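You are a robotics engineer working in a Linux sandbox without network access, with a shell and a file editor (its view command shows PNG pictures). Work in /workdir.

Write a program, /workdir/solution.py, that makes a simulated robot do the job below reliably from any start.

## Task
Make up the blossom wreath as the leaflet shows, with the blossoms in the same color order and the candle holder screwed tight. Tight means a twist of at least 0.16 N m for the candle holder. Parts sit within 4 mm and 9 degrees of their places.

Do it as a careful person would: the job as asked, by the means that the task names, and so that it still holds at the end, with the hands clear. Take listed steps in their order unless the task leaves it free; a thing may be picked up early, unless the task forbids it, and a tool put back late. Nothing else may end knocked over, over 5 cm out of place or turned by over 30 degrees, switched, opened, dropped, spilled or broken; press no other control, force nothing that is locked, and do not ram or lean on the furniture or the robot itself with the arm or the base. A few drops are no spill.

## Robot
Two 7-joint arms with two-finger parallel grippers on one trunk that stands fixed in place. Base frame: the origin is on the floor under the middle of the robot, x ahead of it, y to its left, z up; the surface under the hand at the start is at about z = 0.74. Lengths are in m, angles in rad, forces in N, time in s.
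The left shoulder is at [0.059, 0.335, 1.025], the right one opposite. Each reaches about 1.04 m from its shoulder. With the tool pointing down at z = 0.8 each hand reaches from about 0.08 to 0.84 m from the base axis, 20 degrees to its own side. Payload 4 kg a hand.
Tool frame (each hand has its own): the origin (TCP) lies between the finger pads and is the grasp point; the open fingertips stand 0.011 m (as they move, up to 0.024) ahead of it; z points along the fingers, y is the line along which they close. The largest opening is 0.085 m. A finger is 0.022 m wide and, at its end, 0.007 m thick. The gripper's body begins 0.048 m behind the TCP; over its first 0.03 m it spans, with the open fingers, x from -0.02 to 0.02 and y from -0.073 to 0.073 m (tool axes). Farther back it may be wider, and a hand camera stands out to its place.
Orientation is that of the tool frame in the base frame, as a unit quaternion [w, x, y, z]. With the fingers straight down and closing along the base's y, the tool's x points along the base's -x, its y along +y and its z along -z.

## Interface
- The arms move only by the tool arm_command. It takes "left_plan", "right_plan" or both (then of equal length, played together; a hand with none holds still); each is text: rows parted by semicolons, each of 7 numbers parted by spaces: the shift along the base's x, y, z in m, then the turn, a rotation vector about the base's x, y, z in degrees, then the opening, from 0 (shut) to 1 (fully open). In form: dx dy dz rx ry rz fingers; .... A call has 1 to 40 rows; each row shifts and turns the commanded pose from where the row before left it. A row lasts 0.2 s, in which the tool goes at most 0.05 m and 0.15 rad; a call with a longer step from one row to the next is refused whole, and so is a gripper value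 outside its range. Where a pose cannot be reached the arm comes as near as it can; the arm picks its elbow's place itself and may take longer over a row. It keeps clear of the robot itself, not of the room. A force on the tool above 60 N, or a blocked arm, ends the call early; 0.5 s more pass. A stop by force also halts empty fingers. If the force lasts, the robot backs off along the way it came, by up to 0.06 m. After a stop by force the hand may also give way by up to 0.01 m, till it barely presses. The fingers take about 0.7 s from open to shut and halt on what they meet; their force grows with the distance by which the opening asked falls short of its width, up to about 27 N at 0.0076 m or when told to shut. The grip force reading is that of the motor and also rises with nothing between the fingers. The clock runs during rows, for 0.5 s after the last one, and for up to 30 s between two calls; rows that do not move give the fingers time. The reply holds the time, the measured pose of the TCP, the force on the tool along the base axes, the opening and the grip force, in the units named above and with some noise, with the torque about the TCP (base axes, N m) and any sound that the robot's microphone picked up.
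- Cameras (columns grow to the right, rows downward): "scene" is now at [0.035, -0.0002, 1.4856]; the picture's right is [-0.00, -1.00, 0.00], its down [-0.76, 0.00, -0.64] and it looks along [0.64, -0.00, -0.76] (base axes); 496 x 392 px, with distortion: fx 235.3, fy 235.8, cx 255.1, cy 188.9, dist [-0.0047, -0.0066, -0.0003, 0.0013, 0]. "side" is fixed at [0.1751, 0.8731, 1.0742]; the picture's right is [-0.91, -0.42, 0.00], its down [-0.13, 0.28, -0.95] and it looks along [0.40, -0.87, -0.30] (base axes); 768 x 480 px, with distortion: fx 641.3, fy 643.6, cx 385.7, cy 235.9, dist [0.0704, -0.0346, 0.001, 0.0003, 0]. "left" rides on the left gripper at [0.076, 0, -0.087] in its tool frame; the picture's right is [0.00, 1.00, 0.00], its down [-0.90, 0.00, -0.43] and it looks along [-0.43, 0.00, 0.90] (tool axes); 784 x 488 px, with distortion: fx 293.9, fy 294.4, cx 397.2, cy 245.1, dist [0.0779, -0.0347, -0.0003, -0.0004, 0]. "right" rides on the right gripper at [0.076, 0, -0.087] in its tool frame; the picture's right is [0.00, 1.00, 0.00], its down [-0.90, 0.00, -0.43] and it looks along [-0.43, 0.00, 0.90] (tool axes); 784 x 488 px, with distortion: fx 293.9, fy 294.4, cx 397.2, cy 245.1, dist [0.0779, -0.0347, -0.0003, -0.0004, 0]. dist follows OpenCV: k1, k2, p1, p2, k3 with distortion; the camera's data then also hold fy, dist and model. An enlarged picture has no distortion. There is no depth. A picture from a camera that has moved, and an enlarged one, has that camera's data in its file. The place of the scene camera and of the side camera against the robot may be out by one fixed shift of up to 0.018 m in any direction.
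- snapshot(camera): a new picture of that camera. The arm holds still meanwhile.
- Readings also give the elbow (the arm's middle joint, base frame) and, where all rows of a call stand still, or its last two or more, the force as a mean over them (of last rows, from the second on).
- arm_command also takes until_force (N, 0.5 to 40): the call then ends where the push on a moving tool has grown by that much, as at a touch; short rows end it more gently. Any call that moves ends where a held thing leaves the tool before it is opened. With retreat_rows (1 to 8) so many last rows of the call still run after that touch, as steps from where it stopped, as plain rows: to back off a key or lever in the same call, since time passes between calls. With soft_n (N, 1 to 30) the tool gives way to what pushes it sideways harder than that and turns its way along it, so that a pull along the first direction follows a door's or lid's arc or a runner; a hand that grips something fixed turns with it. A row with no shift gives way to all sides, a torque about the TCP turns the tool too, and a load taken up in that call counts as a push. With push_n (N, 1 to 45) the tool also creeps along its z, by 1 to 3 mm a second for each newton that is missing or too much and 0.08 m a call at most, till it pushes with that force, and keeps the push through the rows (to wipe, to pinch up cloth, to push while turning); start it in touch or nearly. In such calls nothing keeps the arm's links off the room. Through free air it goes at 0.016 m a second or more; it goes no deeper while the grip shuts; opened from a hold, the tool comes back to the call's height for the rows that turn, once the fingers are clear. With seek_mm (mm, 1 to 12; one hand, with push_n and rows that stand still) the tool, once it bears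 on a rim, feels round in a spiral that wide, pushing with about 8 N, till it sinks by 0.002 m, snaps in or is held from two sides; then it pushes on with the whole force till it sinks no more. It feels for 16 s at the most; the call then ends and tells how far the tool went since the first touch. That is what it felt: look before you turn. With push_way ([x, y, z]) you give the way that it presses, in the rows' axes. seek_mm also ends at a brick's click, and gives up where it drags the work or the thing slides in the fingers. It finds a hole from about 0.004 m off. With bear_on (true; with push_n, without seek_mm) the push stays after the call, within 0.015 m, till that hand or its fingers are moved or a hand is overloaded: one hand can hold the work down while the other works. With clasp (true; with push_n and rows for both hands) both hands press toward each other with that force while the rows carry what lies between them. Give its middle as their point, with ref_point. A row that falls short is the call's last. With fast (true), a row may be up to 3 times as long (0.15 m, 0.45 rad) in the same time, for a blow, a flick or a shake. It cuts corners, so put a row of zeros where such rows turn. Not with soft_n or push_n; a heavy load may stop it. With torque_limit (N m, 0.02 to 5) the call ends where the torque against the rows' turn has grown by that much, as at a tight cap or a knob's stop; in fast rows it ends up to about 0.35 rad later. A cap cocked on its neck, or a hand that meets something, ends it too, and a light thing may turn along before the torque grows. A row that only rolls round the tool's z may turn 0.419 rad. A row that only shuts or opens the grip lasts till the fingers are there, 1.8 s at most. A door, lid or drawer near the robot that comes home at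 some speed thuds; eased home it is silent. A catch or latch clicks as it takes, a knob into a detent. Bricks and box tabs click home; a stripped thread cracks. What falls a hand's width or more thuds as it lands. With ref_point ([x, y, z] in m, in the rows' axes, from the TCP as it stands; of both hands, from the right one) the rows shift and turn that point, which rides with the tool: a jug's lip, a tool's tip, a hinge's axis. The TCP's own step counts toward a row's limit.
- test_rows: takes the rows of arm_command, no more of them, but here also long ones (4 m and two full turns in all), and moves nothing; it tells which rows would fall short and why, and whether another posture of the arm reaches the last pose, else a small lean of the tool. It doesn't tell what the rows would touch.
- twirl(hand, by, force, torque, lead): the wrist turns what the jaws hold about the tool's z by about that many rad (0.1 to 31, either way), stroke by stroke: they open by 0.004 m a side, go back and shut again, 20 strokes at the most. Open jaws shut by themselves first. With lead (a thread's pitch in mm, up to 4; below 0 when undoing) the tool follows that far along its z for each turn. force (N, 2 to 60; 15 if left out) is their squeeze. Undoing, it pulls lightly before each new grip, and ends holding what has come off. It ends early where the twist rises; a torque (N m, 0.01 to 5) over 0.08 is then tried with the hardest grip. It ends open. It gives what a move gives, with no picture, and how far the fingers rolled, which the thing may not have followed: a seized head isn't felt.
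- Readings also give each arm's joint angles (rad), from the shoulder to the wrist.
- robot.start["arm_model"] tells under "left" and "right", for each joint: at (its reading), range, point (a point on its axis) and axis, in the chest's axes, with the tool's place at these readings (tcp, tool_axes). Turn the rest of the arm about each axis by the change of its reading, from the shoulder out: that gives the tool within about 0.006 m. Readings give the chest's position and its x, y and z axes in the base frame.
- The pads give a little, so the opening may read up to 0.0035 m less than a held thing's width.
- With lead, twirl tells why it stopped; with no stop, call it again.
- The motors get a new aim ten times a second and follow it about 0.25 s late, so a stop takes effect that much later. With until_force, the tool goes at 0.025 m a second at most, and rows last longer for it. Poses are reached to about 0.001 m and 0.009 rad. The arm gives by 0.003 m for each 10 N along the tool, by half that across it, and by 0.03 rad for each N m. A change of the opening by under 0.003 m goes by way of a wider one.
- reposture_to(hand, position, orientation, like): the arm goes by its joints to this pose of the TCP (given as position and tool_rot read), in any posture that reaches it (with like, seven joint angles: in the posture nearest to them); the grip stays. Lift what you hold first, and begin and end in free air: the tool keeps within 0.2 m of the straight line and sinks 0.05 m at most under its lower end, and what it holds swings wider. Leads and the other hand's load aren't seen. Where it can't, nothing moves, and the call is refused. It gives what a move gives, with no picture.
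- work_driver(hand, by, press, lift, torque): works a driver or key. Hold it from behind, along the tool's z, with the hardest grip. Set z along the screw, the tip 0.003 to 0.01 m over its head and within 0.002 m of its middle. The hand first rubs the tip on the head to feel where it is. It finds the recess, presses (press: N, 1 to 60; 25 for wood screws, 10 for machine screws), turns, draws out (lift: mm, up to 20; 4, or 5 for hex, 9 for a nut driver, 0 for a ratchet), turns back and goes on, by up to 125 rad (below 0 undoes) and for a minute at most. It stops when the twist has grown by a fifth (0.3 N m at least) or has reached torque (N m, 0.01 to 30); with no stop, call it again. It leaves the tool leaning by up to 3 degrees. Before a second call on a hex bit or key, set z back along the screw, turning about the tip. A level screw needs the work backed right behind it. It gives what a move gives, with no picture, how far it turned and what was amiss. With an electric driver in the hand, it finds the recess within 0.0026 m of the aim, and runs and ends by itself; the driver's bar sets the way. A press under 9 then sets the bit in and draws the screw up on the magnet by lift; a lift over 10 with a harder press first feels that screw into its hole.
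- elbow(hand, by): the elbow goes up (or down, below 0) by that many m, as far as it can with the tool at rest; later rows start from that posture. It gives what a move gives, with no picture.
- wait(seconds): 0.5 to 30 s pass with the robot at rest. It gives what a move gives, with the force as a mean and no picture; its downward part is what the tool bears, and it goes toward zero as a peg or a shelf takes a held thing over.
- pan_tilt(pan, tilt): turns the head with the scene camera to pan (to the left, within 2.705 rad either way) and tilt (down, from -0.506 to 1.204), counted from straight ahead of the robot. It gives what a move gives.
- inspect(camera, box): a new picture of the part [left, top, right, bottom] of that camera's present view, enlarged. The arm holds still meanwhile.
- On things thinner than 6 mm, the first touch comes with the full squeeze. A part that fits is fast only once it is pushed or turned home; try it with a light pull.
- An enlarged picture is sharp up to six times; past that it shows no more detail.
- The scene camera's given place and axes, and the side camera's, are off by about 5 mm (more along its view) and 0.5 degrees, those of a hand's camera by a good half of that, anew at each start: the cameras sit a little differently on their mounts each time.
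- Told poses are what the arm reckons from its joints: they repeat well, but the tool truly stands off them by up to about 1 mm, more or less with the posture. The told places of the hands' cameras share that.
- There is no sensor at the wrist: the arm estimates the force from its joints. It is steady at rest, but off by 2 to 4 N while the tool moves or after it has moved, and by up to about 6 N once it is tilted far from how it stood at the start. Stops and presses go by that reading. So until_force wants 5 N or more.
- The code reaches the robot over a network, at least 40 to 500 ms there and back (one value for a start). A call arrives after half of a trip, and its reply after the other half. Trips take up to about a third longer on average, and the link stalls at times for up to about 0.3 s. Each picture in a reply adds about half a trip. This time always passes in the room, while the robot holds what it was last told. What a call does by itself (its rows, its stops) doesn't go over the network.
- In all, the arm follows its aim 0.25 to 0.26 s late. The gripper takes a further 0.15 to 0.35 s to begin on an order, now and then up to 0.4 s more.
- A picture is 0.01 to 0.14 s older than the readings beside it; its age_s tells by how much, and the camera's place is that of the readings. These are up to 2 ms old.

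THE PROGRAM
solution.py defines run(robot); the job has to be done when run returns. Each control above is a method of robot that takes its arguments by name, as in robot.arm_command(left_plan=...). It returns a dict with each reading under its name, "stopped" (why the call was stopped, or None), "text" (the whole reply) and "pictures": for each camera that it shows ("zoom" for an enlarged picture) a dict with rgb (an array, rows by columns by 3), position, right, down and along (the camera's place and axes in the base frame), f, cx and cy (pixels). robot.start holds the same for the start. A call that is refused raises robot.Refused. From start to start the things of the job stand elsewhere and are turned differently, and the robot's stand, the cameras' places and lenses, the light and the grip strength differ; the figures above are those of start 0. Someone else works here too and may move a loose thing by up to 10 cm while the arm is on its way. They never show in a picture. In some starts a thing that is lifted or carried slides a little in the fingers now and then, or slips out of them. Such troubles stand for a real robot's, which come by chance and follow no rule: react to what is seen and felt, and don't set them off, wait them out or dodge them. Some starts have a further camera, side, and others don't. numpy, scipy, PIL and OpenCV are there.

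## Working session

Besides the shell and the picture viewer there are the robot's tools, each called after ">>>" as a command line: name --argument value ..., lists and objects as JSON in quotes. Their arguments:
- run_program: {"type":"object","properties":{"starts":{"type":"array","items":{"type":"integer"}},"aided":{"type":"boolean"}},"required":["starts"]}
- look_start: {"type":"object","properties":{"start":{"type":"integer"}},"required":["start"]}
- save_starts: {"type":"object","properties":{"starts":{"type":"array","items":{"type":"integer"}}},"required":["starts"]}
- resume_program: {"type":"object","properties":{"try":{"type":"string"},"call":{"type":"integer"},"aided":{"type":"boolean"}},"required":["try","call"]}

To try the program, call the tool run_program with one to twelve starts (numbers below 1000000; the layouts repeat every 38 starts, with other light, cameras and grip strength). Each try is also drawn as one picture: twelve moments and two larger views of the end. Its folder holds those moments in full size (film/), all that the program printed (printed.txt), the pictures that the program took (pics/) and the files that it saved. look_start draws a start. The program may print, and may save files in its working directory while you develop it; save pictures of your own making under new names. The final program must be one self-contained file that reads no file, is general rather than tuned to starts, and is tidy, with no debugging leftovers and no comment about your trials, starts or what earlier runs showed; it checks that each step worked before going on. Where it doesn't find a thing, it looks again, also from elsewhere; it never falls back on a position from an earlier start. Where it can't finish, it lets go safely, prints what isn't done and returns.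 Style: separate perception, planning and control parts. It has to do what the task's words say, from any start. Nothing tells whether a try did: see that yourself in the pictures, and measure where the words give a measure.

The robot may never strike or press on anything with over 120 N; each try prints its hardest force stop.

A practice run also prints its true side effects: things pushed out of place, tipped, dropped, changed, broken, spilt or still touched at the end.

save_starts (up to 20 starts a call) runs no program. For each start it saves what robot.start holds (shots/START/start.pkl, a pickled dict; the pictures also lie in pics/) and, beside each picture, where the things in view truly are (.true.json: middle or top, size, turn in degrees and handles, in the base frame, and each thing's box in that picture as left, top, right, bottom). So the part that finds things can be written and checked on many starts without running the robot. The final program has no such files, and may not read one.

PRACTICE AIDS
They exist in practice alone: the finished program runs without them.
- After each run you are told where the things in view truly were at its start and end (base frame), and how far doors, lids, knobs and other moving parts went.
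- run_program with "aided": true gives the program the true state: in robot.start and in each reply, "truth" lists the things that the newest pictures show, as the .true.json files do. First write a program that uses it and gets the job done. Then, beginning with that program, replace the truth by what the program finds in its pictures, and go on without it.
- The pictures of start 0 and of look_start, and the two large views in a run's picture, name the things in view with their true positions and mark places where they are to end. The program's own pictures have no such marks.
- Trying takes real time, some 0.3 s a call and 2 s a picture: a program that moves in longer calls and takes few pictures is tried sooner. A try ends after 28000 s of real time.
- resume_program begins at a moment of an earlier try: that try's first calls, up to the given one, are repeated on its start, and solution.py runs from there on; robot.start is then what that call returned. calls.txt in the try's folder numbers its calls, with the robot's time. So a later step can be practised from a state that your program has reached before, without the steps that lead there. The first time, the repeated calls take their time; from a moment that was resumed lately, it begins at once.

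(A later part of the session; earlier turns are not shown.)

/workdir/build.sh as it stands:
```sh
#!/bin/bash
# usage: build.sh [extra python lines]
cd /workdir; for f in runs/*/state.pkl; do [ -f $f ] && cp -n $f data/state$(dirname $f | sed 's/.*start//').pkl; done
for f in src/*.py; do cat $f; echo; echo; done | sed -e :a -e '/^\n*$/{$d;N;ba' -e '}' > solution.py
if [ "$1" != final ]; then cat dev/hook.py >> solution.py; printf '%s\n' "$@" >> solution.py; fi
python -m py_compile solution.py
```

```bash
cd /workdir && cat src/70_hand.py src/60_arm.py
```

```text
# =============================================================================
# Control: one hand's work at the table
# =============================================================================

# The camera's side, its lean and its distance for the views that calibrate it.
CALIBRATION_VIEWS = ((170, 14, 0.30), (140, 38, 0.31), (80, -12, 0.28), (-10, 14, 0.26))
# Ahead and outward from the base: the places over which a hand looks at its half of the table.
SURVEYS = (((0.07, 0), (-0.07, 0), (-0.07, 0.19), (0.07, 0.19), (0.07, 0.38), (-0.07, 0.38)),
           ((0.13, -0.04), (0, 0.08), (-0.11, 0.1), (-0.09, 0.28), (0.14, 0.14), (0.14, 0.32), (0, 0.42)))
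TOUCH = 9


class Hand:
    """held is the part between the fingers, girth its width there and grip the tool's pose on it.

    source is the tool's pose when it was taken.
    """

    def __init__(self, arm, table):
        self.arm, self.table, self.parked = arm, table, False
        self.held = self.girth = self.grip = self.source = None

    def planner(self, part=None):
        return Planner(self.table, self.arm.chain, self.arm.joints, self.arm.side, part)

    # ----- moving

    def aloft(self, outward):
        """A pose high over the table, that far to this hand's side of the base."""
        side, middle = self.arm.side, self.table.middle
        return make_pose([0.40, middle[1] + side * outward, middle[2] + 0.3], pointing_down(-side * 90 * DEG))

    def bulk(self):
        """Points of the hand and of what it holds, in the tool frame."""
        load = [apply(inverse(self.grip), shape_cloud(self.held.kind))] if self.held else []
        return np.concatenate([*hand_cloud(round(max(self.arm.opening, self.arm.width) / MM)), *load])

    def route(self, joints, start, end):
        pace, gap = (0.03, 0.025) if self.held else (0.045, 0.02)
        return plan_route(self.arm.chain, joints, start, end, self.table.heights(but=self.held), self.bulk(),
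                          self.table.strip(self.arm.side), pace, gap)

    def travel(self, target, rest=2):
        """Goes over whatever is in the way, by way of a new posture if that serves much better."""
        arm, strip, self.parked = self.arm, self.table.strip(self.arm.side), False
        path, cost = self.route(arm.joints, arm.aim, target)
        if cost > min(arm.chain.postures(target, strip)[1][0], 5) + 2:
            hubs = [spun(self.aloft(0.2), angle * DEG) for angle in range(0, 360, 60)]
            options = [(self.route(joints, pose, target)[1] + 0.3 * strain, pose)
                       for pose, joints, strain in zip(hubs, *arm.chain.postures(hubs, strip))]
            onward, hub = min(options, key=lambda option: option[0])
            way, effort = min((self.route(arm.joints, arm.aim, pose) for pose in hubs), key=lambda route: route[1])
            if effort > 5 and arm.aim[2, 3] > hub[2, 3] - 0.1:
                way = []
            if onward + 1 < cost and way is not None:
                arm.glide(way)
                self.swing_to(hub)
                path, cost = self.route(arm.joints, arm.aim, target)
        if cost > BARRED / 2:
            raise Trouble(f"the {arm.name} hand can't get there")
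        arm.glide(path, rest)

    def swing_to(self, pose):
        """Goes through free air to a pose, in the posture that suits it best."""
        self.parked = False
        self.arm.reposture(pose, self.arm.chain.postures(pose, self.table.strip(self.arm.side))[0][0])

    def park(self):
        if not self.parked:
            self.travel(self.aloft(0.42), rest=0)
            self.parked = True

    def rise(self, height, way=UP):
        self.arm.glide(straight(self.arm.aim, shifted(self.arm.aim, height * way), 8 * MM), rest=0)

    # ----- looking

    def view_from(self, eye, target, yaw, points):
        """A view of the points from eye, or from as near to it as the arm gets with ease."""
        arm = self.arm
        poses = [viewpoint(place, target, yaw, arm.mount) for place in np.linspace(eye, self.aloft(0.2)[:3, 3], 12)]
        strain = arm.chain.postures(poses, self.table.strip(arm.side))[1]
        self.travel(poses[np.argmin(np.maximum(strain, 3) + np.arange(12))])
        return arm.look(points)

    def calibrate(self):
        """Finds how the camera sits on the hand, how it sees colours, and where the base is.

        Tells the height at which this camera sees the base.
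        """
        arm, base = self.arm, self.table.base
        middle = base[:3, 3].copy()
        tools, views, bases = [], [], []
        for side, lean, distance in CALIBRATION_VIEWS:
            yaw = -arm.side * side * DEG
            eye = middle + distance * (heading(yaw) * np.sin(lean * DEG) + UP * np.cos(lean * DEG))
            views.append(self.view_from(eye, middle, yaw, middle + arc(0.15, 0, 16)[0]))
            fit = fit_bare_base(views[-1], base)
            if fit.support < 0.45:
                raise Trouble("the base is not where it was seen")
            base = fit.pose
            tools.append(arm.pose)
            bases.append(base)
        arm.mount, base = calibrate(tools, views, bases, arm.mount)
        arm.balance += np.median(views[0].hues(base[:3, 3] + arc(0.07, 0, 100)[0]), 0)
        self.table.set_base(base)
        return base[2, 3]

    def survey(self, places):
        """Views of this hand's half of the table."""
        side, views = self.arm.side, []
        for ahead, outward in places:
            below = self.table.middle + [ahead, side * outward, BASE_THICKNESS]
            target = below + [0, side * 0.077, 0]
            ends = target + np.outer([-0.27 - ahead, 0.27 - ahead], heading(0))
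            views.append(self.view_from(below + 0.31 * UP, target, -side * 90 * DEG, ends))
        return views

    def views_round(self, place, radius):
        """Views from three sides of what lies within a radius of a place."""
        side, middle = self.arm.side, self.table.middle
        target = np.r_[place[:2], middle[2] + 0.02]
        above = middle + np.clip(target - middle, (-0.06, -0.36, 0.3), (0.06, 0.36, 0.3))
        for offset in ((0.07, -0.06), (-0.07, -0.06), (0, 0.04)):
            yield self.view_from(above + np.r_[offset, 0] * [1, side, 0], target, -side * 90 * DEG,
                                 target + arc(radius, 0, 12)[0])

    def look_at(self, points, *parts):
        """A close view with the picks masked out that could be mistaken for those parts, or hide them."""
        others = [other for other in self.table.seated("leaf", "blossom", "candle") if other not in parts]
        return self.arm.look(points).without(hull for other in others for hull in other.hulls)

    def examine(self, part):
        """Takes the exact pose of a part under the hand."""
        pose = sight_lying(part, self.look_at(part.box(0.02), part))
        if pose is None:
            self.table.lose(part)
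            raise Trouble(f"the {part} is not where it should be")
        part.pose = pose

    def find_base_again(self):
        table = self.table
        for view in self.views_round(table.base[:3, 3], 0.22):
            if self.held:
                self.held.pose = self.arm.pose @ inverse(self.grip)
            base = sight_moved(table.built(), table.base, view.without(self.held.hulls if self.held else ()))
            if base is not None:
                return table.move_base(base)
        raise Trouble("the base is not to be seen")

    # ----- handling

    def grips(self):
        """Whether something of the part's width is between the pads."""
        return abs(self.arm.opening - self.girth + 1.5 * MM) < min(4.5 * MM, self.girth / 2)

    def examine_held(self):
        """Takes the exact pose of the part between the fingers."""
        arm, part = self.arm, self.held
        if not self.grips():
            raise Trouble(f"the {part} has slipped from the fingers")
        part.pose = arm.pose @ inverse(self.grip)
        pose = sight_held(part, arm.pose, self.look_at(part.box(0.015), part))
        if pose is not None:
            part.pose, self.grip = pose, inverse(pose) @ arm.pose

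    def grasp(self, part, grip, girth):
        arm, expected = self.arm, part.pose
        self.girth, arm.width = girth, girth + PLAY
        self.travel(backed_off(expected @ grip, 0.075))
        self.examine(part)
        if part.kind != "quarter":
            grip = spun(np.eye(4), roll_between(part.pose, expected)) @ grip
        tool = part.pose @ grip
        if flat_distance(part.pose[:3, 3], expected[:3, 3]) > 8 * MM:
            raise Trouble(f"the {part} has moved")
        arm.settle(backed_off(tool, 0.05 if part.kind in ("candle", "glass") else 0.03))
        arm.slide(tool, 4 * MM, until_force=TOUCH)
        short = (tool - arm.aim)[:3, 3] @ tool[:3, 2]
        if short < 2.5 * MM:
            arm.set_width(girth - 12 * MM, rest=2)
        if not self.grips():
            self.let_go()
            self.table.lose(part)
            raise Trouble(f"the fingers did not get round the {part}")
        self.held, self.grip, self.source = part, backed_off(grip, short), arm.aim

    def take(self, part, grip, girth):
        self.grasp(part, grip, girth)
        self.rise(0.022, part.pose[:3, 2] if tilt_of(part.pose) < 20 * DEG else UP)

    def take_over(self, giver, seat):
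        """Takes a part by its top from the other hand, which holds it from below."""
        part, planner = giver.held, self.planner(giver.held)
        meeting = planner.taking_over(giver.planner(part), giver.grip, seat)
        if meeting is None:
            giver.set_down(giver.source)
            raise Trouble(f"the {part} can't be passed from hand to hand")
        pose, grip = meeting
        giver.travel(giver.aloft(0.2))
        giver.swing_to(pose @ giver.grip)
        giver.examine_held()
        self.swing_to(backed_off(part.pose @ grip, 0.12))
        self.grasp(part, grip, HANDLING[part.kind].width)
        self.source = planner.placing(seat, grip)
        giver.let_go()
        giver.park()

    def let_go(self):
        self.arm.set_width(self.girth + PLAY, rest=2)
        self.held = None
        self.arm.slide(backed_off(self.arm.aim, 0.075), 0.015, rest=2)

    def set_down(self, tool):
        """Sets the held part down on the table, with the tool about in that pose."""
        self.travel(shifted(tool, 0.035 * UP))
        self.arm.slide(shifted(tool, -2 * MM * UP), 2.5 * MM, until_force=6)
        self.held.pose = self.arm.pose @ inverse(self.grip)
        self.table.lose(self.held)
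        self.let_go()

    def lookout(self, step, tool):
        """The pose, over and beside tool, from which the camera best sees a seat past the held part."""
        arm, table = self.arm, self.table
        seat = (table.base @ step.seat)[:3, 3]
        marks = apply(table.base, table.host(step).contours(step.seat[:3, 3] + UP)[0])
        marks = marks[flat_distance(marks, seat) < 0.036] + arc(6 * MM, 0, 6)[0][:, None]
        over = shifted(tool, (HANDLING[step.kind].depth + 0.035) * UP)
        poses = [shifted(over, distance * heading(angle * DEG))
                 for distance, angle in grid((0.03, 0.045, 0.06, 0.075), np.arange(0, 360, 20))]
        planner, bulk = self.planner(self.held), self.bulk()
        for pose in poses:
            way = np.linspace(over, pose, 5)
            pose[2, 3] += max(0, 0.015 - planner.heights.clearance(way, bulk, 12 * MM).min())
        costs = 0.2 * np.minimum(planner.costs(poses, arm.opening), 10)
        for k, pose in enumerate(poses):
            held = [apply(pose @ inverse(self.grip), hull) for hull in self.held.shape.hulls]
            view = arm.view(arm.whole, pose).without(held)
            costs[k] += (angle_between(view.eye - seat, UP) + 4 * np.linalg.norm(pose - over)
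                         - 3 * view.shows(marks).mean())
        return poses[costs.argmin()]

    def line_up(self, step):
        """Looks at the held part over its seat, and gives the tool's pose with the part seated."""
        arm, table, part = self.arm, self.table, self.held
        tool = self.planner(part).placing(shifted(step.seat, 2 * MM * UP), self.grip)
        if tool is None:
            self.set_down(self.source)
            raise Trouble(f"the {part} can't be seated as it is held")
        seat = table.base @ step.seat
        self.travel(self.lookout(step, tool))
        self.examine_held()
        view = self.look_at(apply(seat, arc(0.04 if step.kind in ("dish", "holder") else 0.06, 0.015, 8)[0]), part)
        base = sight_fixed(table.host(step), table.base, view.without(part.hulls), seat[:3, 3])
        if base is None:
            self.find_base_again()
            raise Trouble(f"the seat of the {part} was not where it should be")
        table.move_base(base)
        seat = base @ step.seat
        return spun(seat, (step.kind != "quarter") * roll_between(seat, part.pose)) @ self.grip

    def put(self, step):
        """Lowers the held part onto its seat, lets go and looks at it. After jams it feels a little to one side."""
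        arm, part, depth = self.arm, self.held, HANDLING[step.kind].depth
        aside = (step.jams > 1) * 0.8 * MM * heading(2.4 * step.jams)
        tool = shifted(self.line_up(step), aside + (part.kind == "holder") * THREAD_LENGTH * UP)
        over = shifted(tool, (arm.aim - tool)[2, 3] * UP)
        arm.glide(straight(arm.aim, over, 0.025) + straight(over, shifted(tool, (depth + 0.02) * UP), 0.015))
        arm.settle(shifted(tool, (depth + 3 * MM) * UP))
        arm.slide(shifted(tool, -5 * MM * UP), 2.5 * MM, until_force=TOUCH)
        part.pose = arm.pose @ inverse(self.grip)
        if arm.pose[2, 3] - tool[2, 3] > 3 * MM and self.grips():
            self.rise(tool[2, 3] + depth + 0.01 - arm.pose[2, 3])
            step.jams += 1
            raise Trouble(f"the {part} did not go in")
        part.pose = shifted(tool, -aside) @ inverse(self.grip)
        self.let_go()
        self.examine(part)

    def recover(self):
        """After a trouble: notices a part that is no longer between the fingers."""
        part = self.held
        if part:
            self.arm.run([], rest=4)
            part.pose = self.arm.pose @ inverse(self.grip)
            if not self.grips():
                self.table.lose(part, self.source[:3, 3])
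                self.let_go()

    def hold_base_down(self):
        """Presses on the ring with the shut fingers, where there is room for it."""
        arm, tool = self.arm, self.planner().holding_down()
        if tool is not None:
            arm.width = 0.0
            self.travel(tool)
            arm.slide(shifted(tool, -0.015 * UP), 2.5 * MM, until_force=TOUCH)
            arm.slide(shifted(arm.aim, -4 * MM * UP), 2 * MM)

    def come_onto(self, holder, seat):
        """Brings the open, upright fingers round the holder on its stud."""
        arm, tool = self.arm, self.planner(holder).placing(shifted(seat, MM * UP), hand_on("holder", 0))
        if tool is None:
            raise Trouble("the holder is out of reach")
        self.girth = HANDLING["holder"].width
        arm.width = self.girth + PLAY
        self.travel(backed_off(tool, 0.04))
        if arm.slide(tool, 4 * MM, until_force=TOUCH):
            self.rise(0.05)
            raise Trouble("the fingers did not get round the holder")

    def screw_home(self):
        """Turns the holder till it has twice withstood the torque. Tells how far it went."""
        total, was_tight = 0.0, False
        for _ in range(6):
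            rolled, tight = self.arm.twirl(2.0 if was_tight else 31.0, TIGHT)
            if tight and was_tight and rolled < 0.3:
                return total
            total, was_tight = total + rolled, tight
        raise Trouble("the holder does not come tight")
# =============================================================================
# Control: an arm with its gripper and camera
# =============================================================================


class Trouble(Exception):
    """Something did not work out, but may at another try."""


class Stuck(Exception):
    """The job can't be finished."""


class Link:
    """The robot and its newest readings."""

    def __init__(self, robot):
        self.robot, self.readings = robot, robot.start

    def call(self, tool, **arguments):
        try:
            reply = getattr(self.robot, tool)(**arguments)
        except self.robot.Refused as refusal:
            raise Trouble(f"{tool} was refused: {refusal}") from refusal
        if "clock" in reply:
            self.readings = reply
        return reply

    def view(self, camera):
        picture = self.call("snapshot", camera=camera)["pictures"][camera]
        return View(picture, told_pose(picture))

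    def enlarge(self, camera, whole, points):
        """A picture of the part of a camera's whole view that holds the points."""
        size = np.array(whole.rgb.shape[1::-1])
        pixels = np.clip(whole.project(points), 0, size)
        half = size * np.clip((np.ptp(pixels, axis=0) / size).max(), 1 / 6, 1) / 2
        middle = np.clip((pixels.min(0) + pixels.max(0)) / 2, half, size - half)
        box = np.round(np.r_[middle - half, middle + half]).astype(int).tolist()
        return self.call("inspect", camera=camera, box=box)["pictures"]["zoom"]


class Arm:
    """aim and width are the commanded pose and opening; mount is the camera's pose on the tool."""

    def __init__(self, link, name):
        self.link, self.name = link, name
        start = link.readings
        chest = make_pose(start["chest position"], np.array(start["chest axes"]).T)
        self.chain = Chain(link.robot.start["arm_model"][name], chest)
        self.side = 1 if name == "left" else -1
        self.aim, self.width = self.pose, min(self.opening, WIDEST)
        self.whole = start["pictures"][name]
        self.mount, self.balance = inverse(self.pose) @ told_pose(self.whole), 0.0

    def reading(self, key):
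        return np.array(self.link.readings[f"{self.name}_{key}"])

    @property
    def pose(self):
        return make_pose(self.reading("position"), Rotation.from_quat(np.roll(self.reading("tool_rot"), -1)).as_matrix())

    @property
    def joints(self):
        return self.reading("joint angles")

    @property
    def opening(self):
        return float(self.reading("opening"))

    @property
    def force(self):
        return self.reading("contact_force")

    def run(self, poses, rest=0, **options):
        """Goes through the poses, one a row, and rests. Tells why it was stopped, if it was."""
        poses = list(poses)
        poses += [poses[-1] if poses else self.aim] * rest
        for first in range(0, len(poses), 40):
            batch = poses[first:first + 40]
            rows = [np.r_[step_between(a, b) / [1, 1, 1, DEG, DEG, DEG], self.width / WIDEST]
                    for a, b in zip([self.aim] + batch, batch)]
            plan = "; ".join(" ".join(f"{value:.6f}" for value in row) for row in rows)
            reply = self.link.call("arm_command", **{f"{self.name}_plan": plan}, **options)
            stopped = reply["stopped"] or ("out of reach" if "out of reach" in reply["text"] else None)
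            self.aim = self.pose if stopped else batch[-1]
            if stopped:
                return stopped
        return None

    def slide(self, pose, pace, rest=0, **options):
        return self.run(straight(self.aim, pose, pace), rest, **options)

    def glide(self, poses, rest=2):
        """Goes through the poses in free air. At rest, a lasting miss is taken up into the aim."""
        stopped = self.run(poses, rest)
        if stopped:
            raise Trouble(f"the {self.name} arm was stopped: {stopped}")
        if rest:
            miss = step_between(self.aim, self.pose)
            self.aim = nudged(self.aim, miss * (1 if np.linalg.norm(miss[:3]) > 1.5 * MM else 0.35))

    def settle(self, pose, pace=0.02):
        """Brings the tool, in free air, exactly to a pose near by."""
        for _ in range(3):
            self.glide(straight(self.aim, pose, pace))
            if np.linalg.norm(step_between(self.pose, pose)[:3]) < 1.5 * MM:
                return
        raise Trouble(f"the {self.name} arm falls short")

    def twirl(self, angle, torque):
        """Screws in (or out) by up to that angle. Tells how far, and whether the torque was reached."""
        reply = self.link.call("twirl", hand=self.name, by=angle, torque=torque, lead=np.sign(angle) * PITCH / MM)
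        self.aim, self.width = self.pose, min(self.opening, WIDEST)
        return abs(reply["fingers rolled"]), "torque asked for" in (reply["stopped"] or "")

    def set_width(self, width, rest=1):
        self.width = float(np.clip(width, 0, WIDEST))
        self.run([], rest)

    def reposture(self, pose, joints):
        """Goes by the joints to a pose in a given posture, in stages that keep the tool near the straight line."""
        postures = np.linspace(self.joints, joints, 4)[1:]
        stages = self.chain.forward(postures)[0]
        stages[:, :3, 3] = np.linspace(self.aim, pose, 4)[1:, :3, 3]
        for stage, posture in zip(stages, self.chain.solve(stages, postures)[0]):
            self.link.call("reposture_to", hand=self.name, position=stage[:3, 3].tolist(), like=posture.tolist(),
                           orientation=np.roll(Rotation.from_matrix(stage[:3, :3]).as_quat(), 1).tolist())
            self.aim = self.pose

    def view(self, picture, tool):
        """A picture as taken with the tool in that pose, with the hand masked out."""
        hand = [apply(tool, hull) for hull in finger_hulls(self.opening) + [PALM]]
        return View(picture, tool @ self.mount, self.balance).without(hand)

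    def look(self, points):
        """An enlarged view of the points."""
        return self.view(self.link.enlarge(self.name, self.view(self.whole, self.pose), points), self.pose)
```

```bash
cd /workdir && cat src/50_plan.py src/38_closeup.py
```

```text
# =============================================================================
# Planning: the order of work, and the grips
# =============================================================================

KIT = ([("quarter", "green")] * 4 + [("dish", "brass"), ("holder", "brass"), ("candle", "white")]
       + [("blossom", colour) for colour in BLOSSOM_COLOURS[::-1]] * 2
       + [("leaf", "dark green")] * 4 + [("glass", "clear")])
# A point in front of the robot at about the height of the base, by which the hands move till that is found.
STRAIGHT_AHEAD = (0.4, 0.0, 0.76)
DISH_FLOOR, CUP_FLOOR = 3 * MM, 18 * MM
# The holder's thread: its pitch, its length, and the torque to which it is tightened.
PITCH, THREAD_LENGTH, TIGHT = 1 * MM, 3 * MM, 0.26


@dataclass
class Handling:
    """How a kind of part is gripped and put in.

    width is its size between the pads, low the height of the fingertips on it, and depth
    how far it goes down from the first possible touch to its seat.
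    """
    width: float
    low: float
    depth: float


HANDLING = {kind: Handling(*np.array(sizes) * MM) for kind, sizes in {
    "quarter": (43.5, 4.0, 17.4), "dish": (60.2, 3.0, 13.0), "holder": (42.2, 16.0, 7.5), "leaf": (13.7, 24.5, 16.0),
    "blossom": (12.4, 35.5, 16.0), "candle": (34.0, 26.0, 15.4), "glass": (52.4, 77.0, 98.0)}.items()}
# How much wider than a part the fingers open.
PLAY = 13 * MM
# Where a part can be pinched just to move it (the height on its axis and the width there, in mm),
# and the tilts in degrees at which it can be let go.
GIRTHS = {"blossom": ((39, 12.4), (31.8, 52), (6, 5.8)), "leaf": ((31, 13.7), (6, 5.8)), "holder": ((24, 42.2),),
          "candle": ((16, 34), (42, 34)), "glass": ((30, 52.4), (85, 52.4))}
RESTS = {"blossom": (52, 68, 150), "leaf": (45, 62, 140), "holder": (0, 90), "candle": (0, 90), "glass": (0, 90)}
# An upturned part is gripped as if it were upended about a height on its axis: that height, and its width there.
UNDERSIDES = {kind: np.array(sizes) * MM for kind, sizes in {
    "quarter": (9, 43.5), "dish": (6, 60.2), "holder": (23, 42.2), "leaf": (18.3, 5.8), "blossom": (23.8, 5.8)}.items()}


@dataclass(eq=False)
class Step:
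    """A part that is to go onto its seat, given in the frame of the base; jams counts how often it didn't go in."""
    kind: str
    colour: str
    seat: np.ndarray
    jams: int = 0

    def __str__(self):
        return f"{self.colour} {self.kind}"


def steps_of_leaflet(eyelet_colours):
    """The leaflet's steps in their order."""
    def on_ring(angle, z):
        return make_pose(RING_MIDDLE * heading(angle) + z * UP, turn(UP * angle))

    def picks(kind, colour):
        return [Step(kind, colour, on_ring(angle, RING_HEIGHT - STEM_LENGTH))
                for angle, wanted in zip(EYELET_ANGLES, eyelet_colours) if wanted == colour]

    return ([Step("quarter", "green", on_ring(angle * DEG, 0)) for angle in (315, 45, 225, 135)]
            + [Step("dish", "brass", np.eye(4)), Step("holder", "brass", make_pose(DISH_FLOOR * UP))]
            + picks("leaf", "dark green") + [step for colour in BLOSSOM_COLOURS for step in picks("blossom", colour)]
            + [Step("candle", "white", make_pose((DISH_FLOOR + CUP_FLOOR) * UP)),
               Step("glass", "clear", make_pose(DISH_FLOOR * UP))])


class Table:
    """All that is known of the things on the table. lost tells where missing parts last were."""

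    def __init__(self):
        self.base = self.middle = self.leaflet = self.terrain = None
        self.parts, self.lost = [Part(kind, colour) for kind, colour in KIT], {}
        self.set_base(make_pose(STRAIGHT_AHEAD))

    def set_base(self, base):
        """Takes the spot under the base as the table's middle."""
        self.base, self.middle = levelled(base), base[:3, 3] - BASE_THICKNESS * UP

    def known(self, but=None):
        return [part for part in self.parts if part.pose is not None and part is not but]

    def missing(self):
        return [part for part in self.parts if part.pose is None]

    def seated(self, *kinds):
        return [part for part in self.parts if part.kind in kinds and part.seat is not None]

    def loose(self, step):
        """The known parts that could serve for a step."""
        return [part for part in self.known() if str(part) == str(step) and part.seat is None]

    def lose(self, part, carried_from=None):
        self.lost[part] = part.middle, part.middle if carried_from is None else carried_from
        part.pose = part.seat = None

    def sits(self, part, seat):
        """Whether a part sits on a seat. The holder may still stand on top of its thread."""
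        off = inverse(self.base @ seat) @ part.pose
        turned = np.linalg.norm(rotvec(off[:3, :3])) if part.kind == "quarter" else tilt_of(off)
        return (flat_distance(off[:3, 3], 0) < 3 * MM and turned < 6 * DEG
                and abs(off[2, 3]) < 2.5 * MM + (part.kind == "holder") * THREAD_LENGTH)

    def strip(self, side):
        """The least and the greatest y for an arm's elbow and wrist: over its own half of the table."""
        return sorted(self.middle[1] + side * np.array([-0.2, 0.53]))

    def area(self, middle, halves):
        """An area to search, without the leaflet and the tall things behind the mat."""
        tall = [hull for hull in self.terrain or () if hull[0, 2] > self.middle[2] + 2 * RACK_HEIGHT]
        sheet = apply(levelled(self.leaflet), box_corners((-0.005, -0.215, 0), (0.5, 0.215, 0)))
        return Area(middle, halves, self.middle[2], tall + [sheet])

    def heights(self, but=None):
        hulls = [hull for part in self.known(but) for hull in part.hulls]
        hulls += [apply(self.base, arc(BASE_RADIUS, 0, 48)[0])]
        hulls += [apply(self.base @ pose, hull) for shape, pose in BARE_BASE.members for hull in shape.hulls]
        if self.leaflet is not None:
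            hulls += [apply(self.leaflet, hull) for hull in LEAFLET.hulls]
        if self.terrain is None:
            return HeightMap(self.middle[2] + SHAPES["glass"].height, hulls)
        return HeightMap(self.middle[2] - MAT_THICKNESS, hulls + self.terrain)

    def built(self):
        """The shape of the ring as far as it is built, with the pegs and the stud that still show."""
        covered = [part.seat[:3, 3] for part in self.seated("quarter", "dish")]
        return Group([(part.shape, part.seat) for part in self.seated("quarter")]
                     + [(shape, pose) for shape, pose in BARE_BASE.members[1:]
                        if all(flat_distance(pose[:3, 3], place) > 0.04 for place in covered)])

    def host(self, step):
        """The shape, in the frame of the base, by which a step's seat is found."""
        def distance(pose):
            return flat_distance(pose[:3, 3], step.seat[:3, 3])

        if step.kind in ("dish", "holder"):
            return STUD_END
        if step.kind == "quarter":
            return Group([(shape, pose) for shape, pose in BARE_BASE.members if distance(pose) < 0.04])
        hosts = self.seated({"candle": "holder", "glass": "dish"}.get(step.kind, "quarter"))
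        host = min(hosts, key=lambda part: distance(part.seat))
        return Group([(host.shape, host.seat)])

    def move_base(self, base):
        for part in self.seated(*SHAPES):
            part.pose = spun(base @ part.seat, roll_between(self.base @ part.seat, part.pose))
        self.base = base


def hand_on(kind, spin, lean=0.0, higher=0.0):
    """The tool's pose on a part. spin is the camera's side; lean raises that side of the hand.

    A leaning hand takes a pick's knob with the pads' lower corners, clear of its crown.
    A quarter is taken where its sides lie square to the fingers.
    """
    handling, rotation = HANDLING[kind], pointing_down(spin) @ turn([0, lean, 0])
    tip = fingertip_depth(handling.width)
    if kind in ("leaf", "blossom"):
        side = 1 if lean < 0 else -1
        on_tool = [side * 11 * MM, 0, tip]
        on_part = side * np.interp(abs(lean) / DEG, (0, 25, 55), (11, 3, -0.5)) * MM * heading(spin)
    else:
        corner = 9 * MM * np.cos(lean) + 11.5 * MM * abs(np.sin(lean))
        on_tool, on_part = [0, 0, tip - 9 * MM], max(9 * MM, corner + 2.5 * MM - handling.low) * UP
    if kind == "quarter":
        on_part += RING_MIDDLE * (heading(wrap(spin - 90 * DEG, np.pi)) - heading(0))
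    return make_pose(on_part + (handling.low + higher) * UP - rotation @ on_tool, rotation)


def spins_on(kind):
    """The sides from which a kind of part can be gripped."""
    return DEG * (np.add.outer([90, 270], range(-30, 31, 10)).ravel() if kind == "quarter" else np.arange(0, 360, 15))


def pinches(part, height, width):
    """For each lean of the hand, tool poses that close level across a part's axis and clear the rest of it."""
    tip = fingertip_depth(width)
    for side, lean in grid((0, np.pi), spread(60 * DEG, 12 * DEG)):
        rotation, tools = pointing_down(azimuth(part.pose[:3, 2]) + side) @ turn([0, lean, 0]), []
        for deep, aside in grid((9, 4), (0, -8, 8)) * MM:
            tool = make_pose(apply(part.pose, height * UP) - rotation @ [aside, 0, tip - deep], rotation)
            x, y, z = apply(inverse(tool) @ part.pose, shape_cloud(part.kind, 3)).T
            beside_pads = (abs(x) < 13.5 * MM) & (abs(y) > width / 2 + 1.5 * MM) & (z < tip + 2 * MM)
            if z.min() > -0.05 and not beside_pads.any():
                tools.append(tool)
        if tools:
            yield tools


def backed_off(tool, distance):
    return shifted(tool, -distance * tool[:3, 2])


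class Planner:
    """Chooses poses for one arm, as it now stands, that keep clear of all but one part."""

    def __init__(self, table, chain, joints, side, part=None):
        self.table, self.chain, self.joints, self.side, self.part = table, chain, joints, side, part
        self.heights = table.heights(but=part)

    def costs(self, tools, width):
        """How awkward it is for the hand, opened so wide, to come to each tool pose; inf where it can't."""
        tools, strip = np.array(tools), self.table.strip(self.side)
        fingers, body = hand_cloud(round(width / MM))
        cost = np.where(tools[:, 2, 2] < -0.3, 1.5 * (1 + tools[:, 2, 2]), np.inf)
        for back, berth, weight in ((0, 3, np.inf), (20, 3, np.inf), (45, 3, np.inf), (80, 3, np.inf),
                                    (0, 6, 0.8), (0, 12, 0.3), (0, 21, 0.1)):
            free = np.flatnonzero(np.isfinite(cost))
            poses = tools[free] @ make_pose(-back * MM * UP)
            tight = ((self.heights.clearance(poses, fingers, berth * MM) < 1.2 * MM)
                     | (self.heights.clearance(poses, body, 2 * berth * MM) < 2 * berth * MM))
            cost[free[tight]] += weight
        free = np.isfinite(cost)
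        if free.any():
            postures, strain = self.chain.postures(tools[free], strip)
            cost[free] += strain + 0.06 * abs(postures[:, 6] - self.joints[6])
            cost[free] += self.chain.postures(tools[free] @ make_pose(-0.08 * UP), strip)[1]
        return cost

    def best(self, tools, width):
        costs = self.costs(tools, width)
        return tools[costs.argmin()] if np.isfinite(costs.min()) else None

    def grip(self, pose, seat):
        """The tool's pose on the part that serves best both to take it from a pose and to seat it, and its cost."""
        part, width = self.part, HANDLING[self.part.kind].width + PLAY
        tipped, is_round = tilt_of(pose) > 20 * DEG, part.kind != "quarter"
        spins = spins_on(part.kind) + (tipped and is_round) * azimuth(pose[2, :3])
        off_centre = 0 if is_round else 3 * abs(np.cos(spins))
        best, least = None, 12.0
        for lean, higher in grid([0, 10, -10, 18, -18, 26, -26, 35, -35, 45, 55], [0, 1.5, 3]) * [DEG, MM]:
            extra = (1.2 if tipped else 4) * abs(lean) + 0.2 * (lean < 0) + 0.6 * higher / MM
            if extra < least:
                grips = np.array([hand_on(part.kind, spin, lean, higher) for spin in spins])
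                cost = extra + off_centre + self.costs(pose @ grips, width)
                if cost.min() < least:
                    at_seat = self.costs(self.table.base @ seat @ grips, width)
                    cost += at_seat.min() if is_round else at_seat
                if cost.min() < least:
                    best, least = grips[cost.argmin()], cost.min()
        return best, least

    def taking(self, pose, seat):
        """A grip on the part in a pose, from below if it is upturned: the tool's pose on it, its width, the cost."""
        if tilt_of(pose) > 115 * DEG and self.part.kind in UNDERSIDES:
            height, width = UNDERSIDES[self.part.kind]
            grip, cost = self.grip(upended(pose, height), seat)
            return grip if grip is None else upended(np.eye(4), height) @ grip, width, cost + 3
        grip, cost = self.grip(pose, seat)
        return grip, HANDLING[self.part.kind].width, cost

    def placing(self, seat, grip):
        """The best tool pose that has the part, gripped so, on its seat, or None."""
        spins = np.arange(0, 360, 360 if self.part.kind == "quarter" else 15) * DEG
        return self.best([spun(self.table.base @ seat, spin) @ grip for spin in spins],
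                         HANDLING[self.part.kind].width + PLAY)

    def resting_poses(self):
        """Poses in which the part could be laid down on bare patches of the mat near by."""
        part = self.part
        spots = sorted(self.heights.free_spots(self.table.middle[2]), key=lambda spot: flat_distance(spot, part.middle))
        level = heading(azimuth(part.pose[:3, 2]) + 90 * DEG)
        for spot, tilt, yaw in product(spots[:4], RESTS[part.kind], range(30, 360, 60)):
            rotation = turn(UP * yaw * DEG) @ turn(level * (tilt * DEG - tilt_of(part.pose))) @ part.pose[:3, :3]
            rest = centred(part.shape, spot, rotation)
            yield shifted(rest, -self.heights.clearance(rest, shape_cloud(part.kind, 3), 0) * UP)

    def laying_anew(self, seat):
        """How to move the part, at best so that it can then be gripped for its seat; or None.

        Gives the tool's pose on the part, the width between the pads, and the tool's pose at the end.
        """
        part, options = self.part, []
        for height, width in np.reshape(GIRTHS.get(part.kind, ()), (-1, 2)) * MM:
            grips, taking = [], []
            for tools in pinches(part, height, width):
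                costs = self.costs(tools, width + PLAY)
                if costs.min() < 8:
                    grips.append(inverse(part.pose) @ tools[costs.argmin()])
                    taking.append(costs.min())
            fingers = hand_cloud(round((width + PLAY) / MM))[0]
            for rest in self.resting_poses() if grips else ():
                ends = rest @ np.array(grips)
                falls = np.maximum(0, 2 * MM - self.heights.clearance(ends, fingers, 3 * MM))
                ends[:, 2, 3] += falls
                costs = taking + self.costs(ends, width + PLAY) + (falls / 0.012) ** 2 + 1.5 * tilt_of(rest)
                if costs.min() < 15:
                    options.append((costs.min(), rest, (grips[costs.argmin()], width, ends[costs.argmin()])))
        options.sort(key=lambda option: option[0])
        good = (move for _, rest, move in options[:16] if self.taking(rest, seat)[2] < 7)
        return next(good, options[0][2] if options else None)

    def taking_over(self, giver, held_by, seat):
        """The pose in mid-air in which the other hand best offers the part, and this hand's grip on it; or None."""
        part, table = self.part, self.table
        fingers = hand_cloud(round((HANDLING[part.kind].width + PLAY) / MM))[0]
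        for lean, higher in ((0, 0), (10, 3), (18, 1.5), (35, 1.5)):
            grips = [hand_on(part.kind, spin, lean * DEG, higher * MM) for spin in spins_on(part.kind)]
            grips = [grip for grip in grips if cdist(apply(grip, fingers), apply(held_by, fingers)).min() > 8 * MM
                     and self.placing(seat, grip) is not None]
            if grips:
                break
        else:
            return None
        poses = np.array([centred(part.shape, [ahead, table.middle[1], table.middle[2] + height],
                                  turn([-self.side * 90 * DEG, 0, 0]) @ turn(UP * spin * DEG))
                          for ahead, height, spin in grid((0.34, 0.42), (0.27,), range(0, 360, 20))])
        offering = giver.chain.postures(poses @ held_by, table.strip(giver.side))[1]
        costs = self.chain.postures(poses[:, None] @ np.array(grips) @ make_pose(-0.04 * UP), table.strip(self.side))[1]
        costs = costs.reshape(len(poses), -1) + offering[:, None] + 30 * flat_distance(np.array(grips)[:, :3, 3], 0)
        pose, grip = np.unravel_index(costs.argmin(), costs.shape)
        return (poses[pose], grips[grip]) if np.isfinite(costs.min()) else None

    def holding_down(self):
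        """A pose of the shut hand just over the ring, leaning well away from its middle, or None."""
        tools = []
        for angle, camera in grid(self.side * np.arange(45, 140, 15) * DEG, [-90 * DEG, 90 * DEG]):
            rotation = turn(40 * DEG * heading(angle + 90 * DEG)) @ pointing_down(angle + camera)
            tip = self.table.base[:3, 3] + (BASE_RADIUS - 11 * MM) * heading(angle) + (RING_HEIGHT + 10 * MM) * UP
            tools.append(backed_off(make_pose(tip, rotation), fingertip_depth(0)))
        return self.best(tools, 0)
# =============================================================================
# Perception: close looks with one hand camera
# =============================================================================


def sight_lying(part, view):
    """The exact pose of a part that lies about where it was last seen, or None if it is gone."""
    prior = stiffness((2 * MM, 2 * MM, 0.7 * MM), 0.06, lever=part.middle - part.pose[:3, 3])
    fit = refit(part.kind, part.pose, [view], prior)
    if fit.support < SURE[part.kind]:
        shifts = grid(spread(0.015, 1.5 * MM), spread(0.015, 1.5 * MM), [0])
        moved = best_shift(part.shape, part.pose, [view], shifts, MM).pose
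        fit = best_of([fit, refit(part.kind, moved, [view], prior / 6)])
    return fit.pose if fit.support > FAIR * SURE[part.kind] else None


def sight_held(part, tool, view):
    """The exact pose of a part between the pads, along which it may have slid or turned, or None."""
    pinch = tool @ make_pose(0.018 * UP)
    wobble = 0.07 if isinstance(part.shape, Pick) else 0.01

    def fitted(pose, slide):
        prior = stiffness((slide, 0.3 * MM, slide), (wobble, 30 * slide, 0.05), tool[:3, :3], (pinch - pose)[:3, 3])
        return refit(part.kind, pose, [view], prior)

    fits = [fitted(part.pose, 1.5 * MM)]
    if fits[0].support < 1.15 * SURE[part.kind]:
        slides = grid(spread(0.012, 1.5 * MM), [0], np.arange(-0.012, 0.04, 1.5 * MM)) @ tool[:3, :3].T
        swivels = [pinch @ make_pose(rotation=turn([0, angle, 0])) @ inverse(pinch) for angle in spread(0.5, 0.05)]
        rough = ranked(best_shift(part.shape, swivel @ part.pose, [view], slides, MM) for swivel in swivels)
        fits += [fitted(fit.pose, 3 * MM) for fit in rough[:4]]
    return best_of(fits).pose if best_of(fits).support > FAIR * SURE[part.kind] else None


def sight_fixed(shape, pose, view, near):
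    """The exact pose of something on the base, which can only slide on the mat, or None."""
    prior = stiffness((2 * MM, 2 * MM, 0.02 * MM), (1e-4, 1e-4, 0.01), lever=near - pose[:3, 3])
    moved = best_shift(shape, pose, [view], grid(*[spread(6 * MM, 0.4 * MM)] * 2, [0]), 0.3 * MM).pose
    fit = best_of([fit_pose(shape, moved, [view], prior, (0.8 * MM, 0.5 * MM)), home_in(shape, pose, [view], prior)])
    return fit.pose if fit.support > 0.4 else None


def sight_moved(shape, base, view):
    """The pose of the base, with the shape that is built on it, after it has been pushed, or None."""
    rough = [best_shift(BASE_RIM, shifted(base, z * UP), [view], grid(*[spread(0.12, 5 * MM)] * 2, [0]), 3 * MM).pose
             for z in (0, RING_HEIGHT)]
    steps = grid(*[spread(6 * MM, 3 * MM)] * 2, [0], [0], [0], spread(44 * DEG, 1.5 * DEG))
    fits = []
    for pose in rough:
        poses = variants(shifted(pose, (base[2, 3] - pose[2, 3]) * UP), steps)
        for best in np.argsort(-pose_scores(shape, pose, poses, [view], 2 * MM))[:4]:
            fits.append(fit_pose(shape, poses[best], [view], stiffness((0.01, 0.01, 0.02 * MM), (1e-4, 1e-4, 0.1))))
    return best_of(fits).pose if best_of(fits).support > 0.3 else None
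```

```bash
cd /workdir && ./build.sh "CACHE=False" && echo built
```

```text
built
```

>>> run_program --starts '[7,9,11,12]' --aided true

```text
start 7: the program ran to its end; ended at 990 s after 399 calls; force stops 0; side effects: none; picture: runs/031_start7/film.png
truly, at the start (base frame, m): wreath base middle [0.565, 0.0, 0.764], turned -90.0 degrees; ring quarter middle [0.438, 0.325, 0.757], turned 0.0 degrees; ring quarter middle [0.514, 0.325, 0.757], turned 0.0 degrees; ring quarter middle [0.59, 0.325, 0.757], turned 0.0 degrees; ring quarter middle [0.666, 0.325, 0.757], turned 0.0 degrees; blossom pick middle [0.376, -0.169, 0.762], turned -102.0 degrees; leaf pick middle [0.432, -0.293, 0.769], turned -61.0 degrees; blossom pick middle [0.573, -0.472, 0.762], turned 13.0 degrees; blossom pick middle [0.702, -0.364, 0.77], turned -30.0 degrees; leaf pick middle [0.513, -0.204, 0.769], turned 26.0 degrees; blossom pick middle [0.59, -0.205, 0.772], turned 55.0 degrees; blossom pick middle [0.417, -0.47, 0.762], turned 113.0 degrees; leaf pick middle [0.669, -0.202, 0.769], turned 113.0 degrees; blossom pick middle [0.43, -0.375, 0.772], turned 142.0 degrees; blossom pick middle [0.586, -0.326, 0.77], turned -6.0 degrees; leaf pick middle [0.677, -0.476, 0.759], turned -130.0 degrees
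truly, at the end (base frame, m): wreath base middle [0.565, 0.001, 0.764], turned -90.0 degrees; ring quarter middle [0.495, 0.071, 0.771], turned 135.0 degrees; ring quarter middle [0.637, -0.07, 0.771], turned -45.0 degrees; ring quarter middle [0.636, 0.071, 0.771], turned 45.0 degrees; ring quarter middle [0.496, -0.07, 0.771], turned -135.0 degrees; blossom pick middle [0.537, 0.11, 0.786], turned -105.0 degrees; leaf pick middle [0.489, -0.082, 0.783], turned -41.0 degrees; blossom pick middle [0.677, -0.028, 0.786], turned 60.0 degrees; blossom pick middle [0.676, 0.029, 0.786], turned 0.0 degrees; leaf pick middle [0.65, -0.077, 0.783], turned 34.0 degrees; blossom pick middle [0.595, 0.111, 0.786], turned 60.0 degrees; blossom pick middle [0.596, -0.109, 0.786], turned 135.0 degrees; leaf pick middle [0.645, 0.084, 0.783], turned 109.0 degrees; blossom pick middle [0.456, 0.03, 0.786], turned -176.0 degrees; blossom pick middle [0.457, -0.028, 0.786], turned 30.0 degrees; leaf pick middle [0.486, 0.078, 0.783], turned -86.0 degrees
Trying to seat the pink blossom: the right arm was stopped: stopped in row 13 (right hand): the held thing left the tool; the commanded pose is now the measured one
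The wreath is made up.

start 9: the program ran to its end; ended at 774 s after 371 calls; force stops 0; side effects: none; picture: runs/031_start9/film.png
truly, at the start (base frame, m): wreath base middle [0.515, 0.0, 0.764], turned -90.0 degrees; ring quarter middle [0.373, 0.331, 0.757], turned -178.0 degrees; ring quarter middle [0.464, 0.325, 0.757], turned 0.0 degrees; ring quarter middle [0.54, 0.325, 0.757], turned 0.0 degrees; ring quarter middle [0.616, 0.325, 0.757], turned 0.0 degrees; blossom pick middle [0.38, -0.205, 0.772], turned -90.0 degrees; leaf pick middle [0.382, -0.293, 0.769], turned -61.0 degrees; blossom pick middle [0.665, -0.453, 0.762], turned -1.0 degrees; blossom pick middle [0.62, -0.344, 0.77], turned 100.0 degrees; leaf pick middle [0.463, -0.204, 0.769], turned 26.0 degrees; blossom pick middle [0.329, -0.104, 0.762], turned 29.0 degrees; blossom pick middle [0.543, -0.319, 0.77], turned 7.0 degrees; leaf pick middle [0.619, -0.202, 0.769], turned 113.0 degrees; blossom pick middle [0.332, -0.414, 0.762], turned 18.0 degrees; blossom pick middle [0.536, -0.455, 0.762], turned -76.0 degrees; leaf pick middle [0.711, -0.284, 0.759], turned 96.0 degrees
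truly, at the end (base frame, m): wreath base middle [0.516, 0.001, 0.764], turned -90.0 degrees; ring quarter middle [0.446, 0.071, 0.771], turned 135.0 degrees; ring quarter middle [0.587, 0.072, 0.771], turned 45.0 degrees; ring quarter middle [0.587, -0.07, 0.771], turned -45.0 degrees; ring quarter middle [0.446, -0.07, 0.771], turned -135.0 degrees; blossom pick middle [0.487, 0.111, 0.786], turned -74.0 degrees; leaf pick middle [0.438, -0.082, 0.783], turned -56.0 degrees; blossom pick middle [0.407, 0.03, 0.786], turned 62.0 degrees; blossom pick middle [0.626, 0.031, 0.786], turned 135.0 degrees; leaf pick middle [0.44, 0.083, 0.783], turned 35.0 degrees; blossom pick middle [0.488, -0.109, 0.786], turned 15.0 degrees; blossom pick middle [0.546, -0.108, 0.786], turned 30.0 degrees; leaf pick middle [0.595, 0.085, 0.783], turned 124.0 degrees; blossom pick middle [0.627, -0.028, 0.786], turned 62.0 degrees; blossom pick middle [0.407, -0.028, 0.786], turned -13.0 degrees; leaf pick middle [0.596, -0.076, 0.783], turned 110.0 degrees
The wreath is made up.

start 11: the program ran to its end; ended at 903 s after 403 calls; force stops 0; side effects: none; picture: runs/031_start11/film.png
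truly, at the start (base frame, m): wreath base middle [0.565, 0.1, 0.764], turned -90.0 degrees; ring quarter middle [0.438, 0.425, 0.757], turned 0.0 degrees; ring quarter middle [0.514, 0.425, 0.757], turned 0.0 degrees; ring quarter middle [0.59, 0.425, 0.757], turned 0.0 degrees; ring quarter middle [0.666, 0.425, 0.757], turned 0.0 degrees; blossom pick middle [0.401, -0.105, 0.77], turned 58.0 degrees; leaf pick middle [0.378, -0.017, 0.759], turned -170.0 degrees; blossom pick middle [0.378, -0.358, 0.762], turned 89.0 degrees; blossom pick middle [0.675, -0.37, 0.762], turned -121.0 degrees; leaf pick middle [0.513, -0.104, 0.769], turned 26.0 degrees; blossom pick middle [0.59, -0.105, 0.772], turned 55.0 degrees; blossom pick middle [0.59, -0.373, 0.762], turned 10.0 degrees; leaf pick middle [0.669, -0.102, 0.769], turned 113.0 degrees; blossom pick middle [0.375, -0.203, 0.762], turned 47.0 degrees; blossom pick middle [0.664, -0.259, 0.771], turned 111.0 degrees; leaf pick middle [0.773, -0.17, 0.759], turned 62.0 degrees
truly, at the end (base frame, m): wreath base middle [0.565, 0.1, 0.764], turned -90.0 degrees; ring quarter middle [0.637, 0.031, 0.771], turned -45.0 degrees; ring quarter middle [0.635, 0.171, 0.771], turned 46.0 degrees; ring quarter middle [0.495, 0.03, 0.771], turned -134.0 degrees; ring quarter middle [0.494, 0.171, 0.771], turned 135.0 degrees; blossom pick middle [0.596, -0.007, 0.786], turned 61.0 degrees; leaf pick middle [0.482, 0.021, 0.783], turned -175.0 degrees; blossom pick middle [0.677, 0.073, 0.786], turned 30.0 degrees; blossom pick middle [0.456, 0.07, 0.786], turned -134.0 degrees; leaf pick middle [0.65, 0.023, 0.783], turned 35.0 degrees; blossom pick middle [0.537, -0.008, 0.786], turned 61.0 degrees; blossom pick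 middle [0.536, 0.21, 0.786], turned 61.0 degrees; leaf pick middle [0.483, 0.183, 0.783], turned 141.0 degrees; blossom pick middle [0.456, 0.13, 0.786], turned 60.0 degrees; blossom pick middle [0.675, 0.131, 0.786], turned 91.0 degrees; leaf pick middle [0.645, 0.185, 0.783], turned 94.0 degrees
Trying to seat the purple blossom: the fingers did not get round the purple blossom
The wreath is made up.

start 12: the program ran to its end; ended at 959 s after 400 calls; force stops 0; side effects: none; picture: runs/031_start12/film.png
truly, at the start (base frame, m): wreath base middle [0.565, 0.1, 0.764], turned -90.0 degrees; ring quarter middle [0.438, 0.425, 0.757], turned 0.0 degrees; ring quarter middle [0.514, 0.425, 0.757], turned 0.0 degrees; ring quarter middle [0.59, 0.425, 0.757], turned 0.0 degrees; ring quarter middle [0.666, 0.425, 0.757], turned 0.0 degrees; blossom pick middle [0.43, -0.105, 0.772], turned -90.0 degrees; leaf pick middle [0.566, -0.372, 0.759], turned -123.0 degrees; blossom pick middle [0.51, -0.275, 0.772], turned -32.0 degrees; blossom pick middle [0.704, -0.357, 0.762], turned 68.0 degrees; leaf pick middle [0.513, -0.104, 0.769], turned 26.0 degrees; blossom pick middle [0.376, 0.062, 0.762], turned -113.0 degrees; blossom pick middle [0.754, -0.201, 0.762], turned 7.0 degrees; leaf pick middle [0.669, -0.102, 0.769], turned 113.0 degrees; blossom pick middle [0.432, -0.296, 0.77], turned 87.0 degrees; blossom pick middle [0.382, -0.194, 0.762], turned 42.0 degrees; leaf pick middle [0.667, -0.191, 0.769], turned -160.0 degrees
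truly, at the end (base frame, m): wreath base middle [0.564, 0.1, 0.764], turned -89.0 degrees; ring quarter middle [0.495, 0.028, 0.771], turned -134.0 degrees; ring quarter middle [0.635, 0.171, 0.771], turned 46.0 degrees; ring quarter middle [0.636, 0.03, 0.771], turned -42.0 degrees; ring quarter middle [0.493, 0.17, 0.771], turned 135.0 degrees; blossom pick middle [0.535, 0.209, 0.786], turned -74.0 degrees; leaf pick middle [0.487, 0.015, 0.783], turned -70.0 degrees; blossom pick middle [0.455, 0.128, 0.786], turned 17.0 degrees; blossom pick middle [0.456, 0.068, 0.786], turned 16.0 degrees; leaf pick middle [0.649, 0.023, 0.783], turned 37.0 degrees; blossom pick middle [0.593, 0.209, 0.786], turned -59.0 degrees; blossom pick middle [0.598, -0.011, 0.786], turned 34.0 degrees; leaf pick middle [0.642, 0.184, 0.783], turned 140.0 degrees; blossom pick middle [0.673, 0.072, 0.786], turned -114.0 degrees; blossom pick middle [0.675, 0.131, 0.786], turned -88.0 degrees; leaf pick middle [0.482, 0.177, 0.783], turned -130.0 degrees
Trying to seat the purple blossom: the right arm was stopped: out of reach
Trying to seat the purple blossom: the purple blossom can't be seated as it is held
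The wreath is made up.
```

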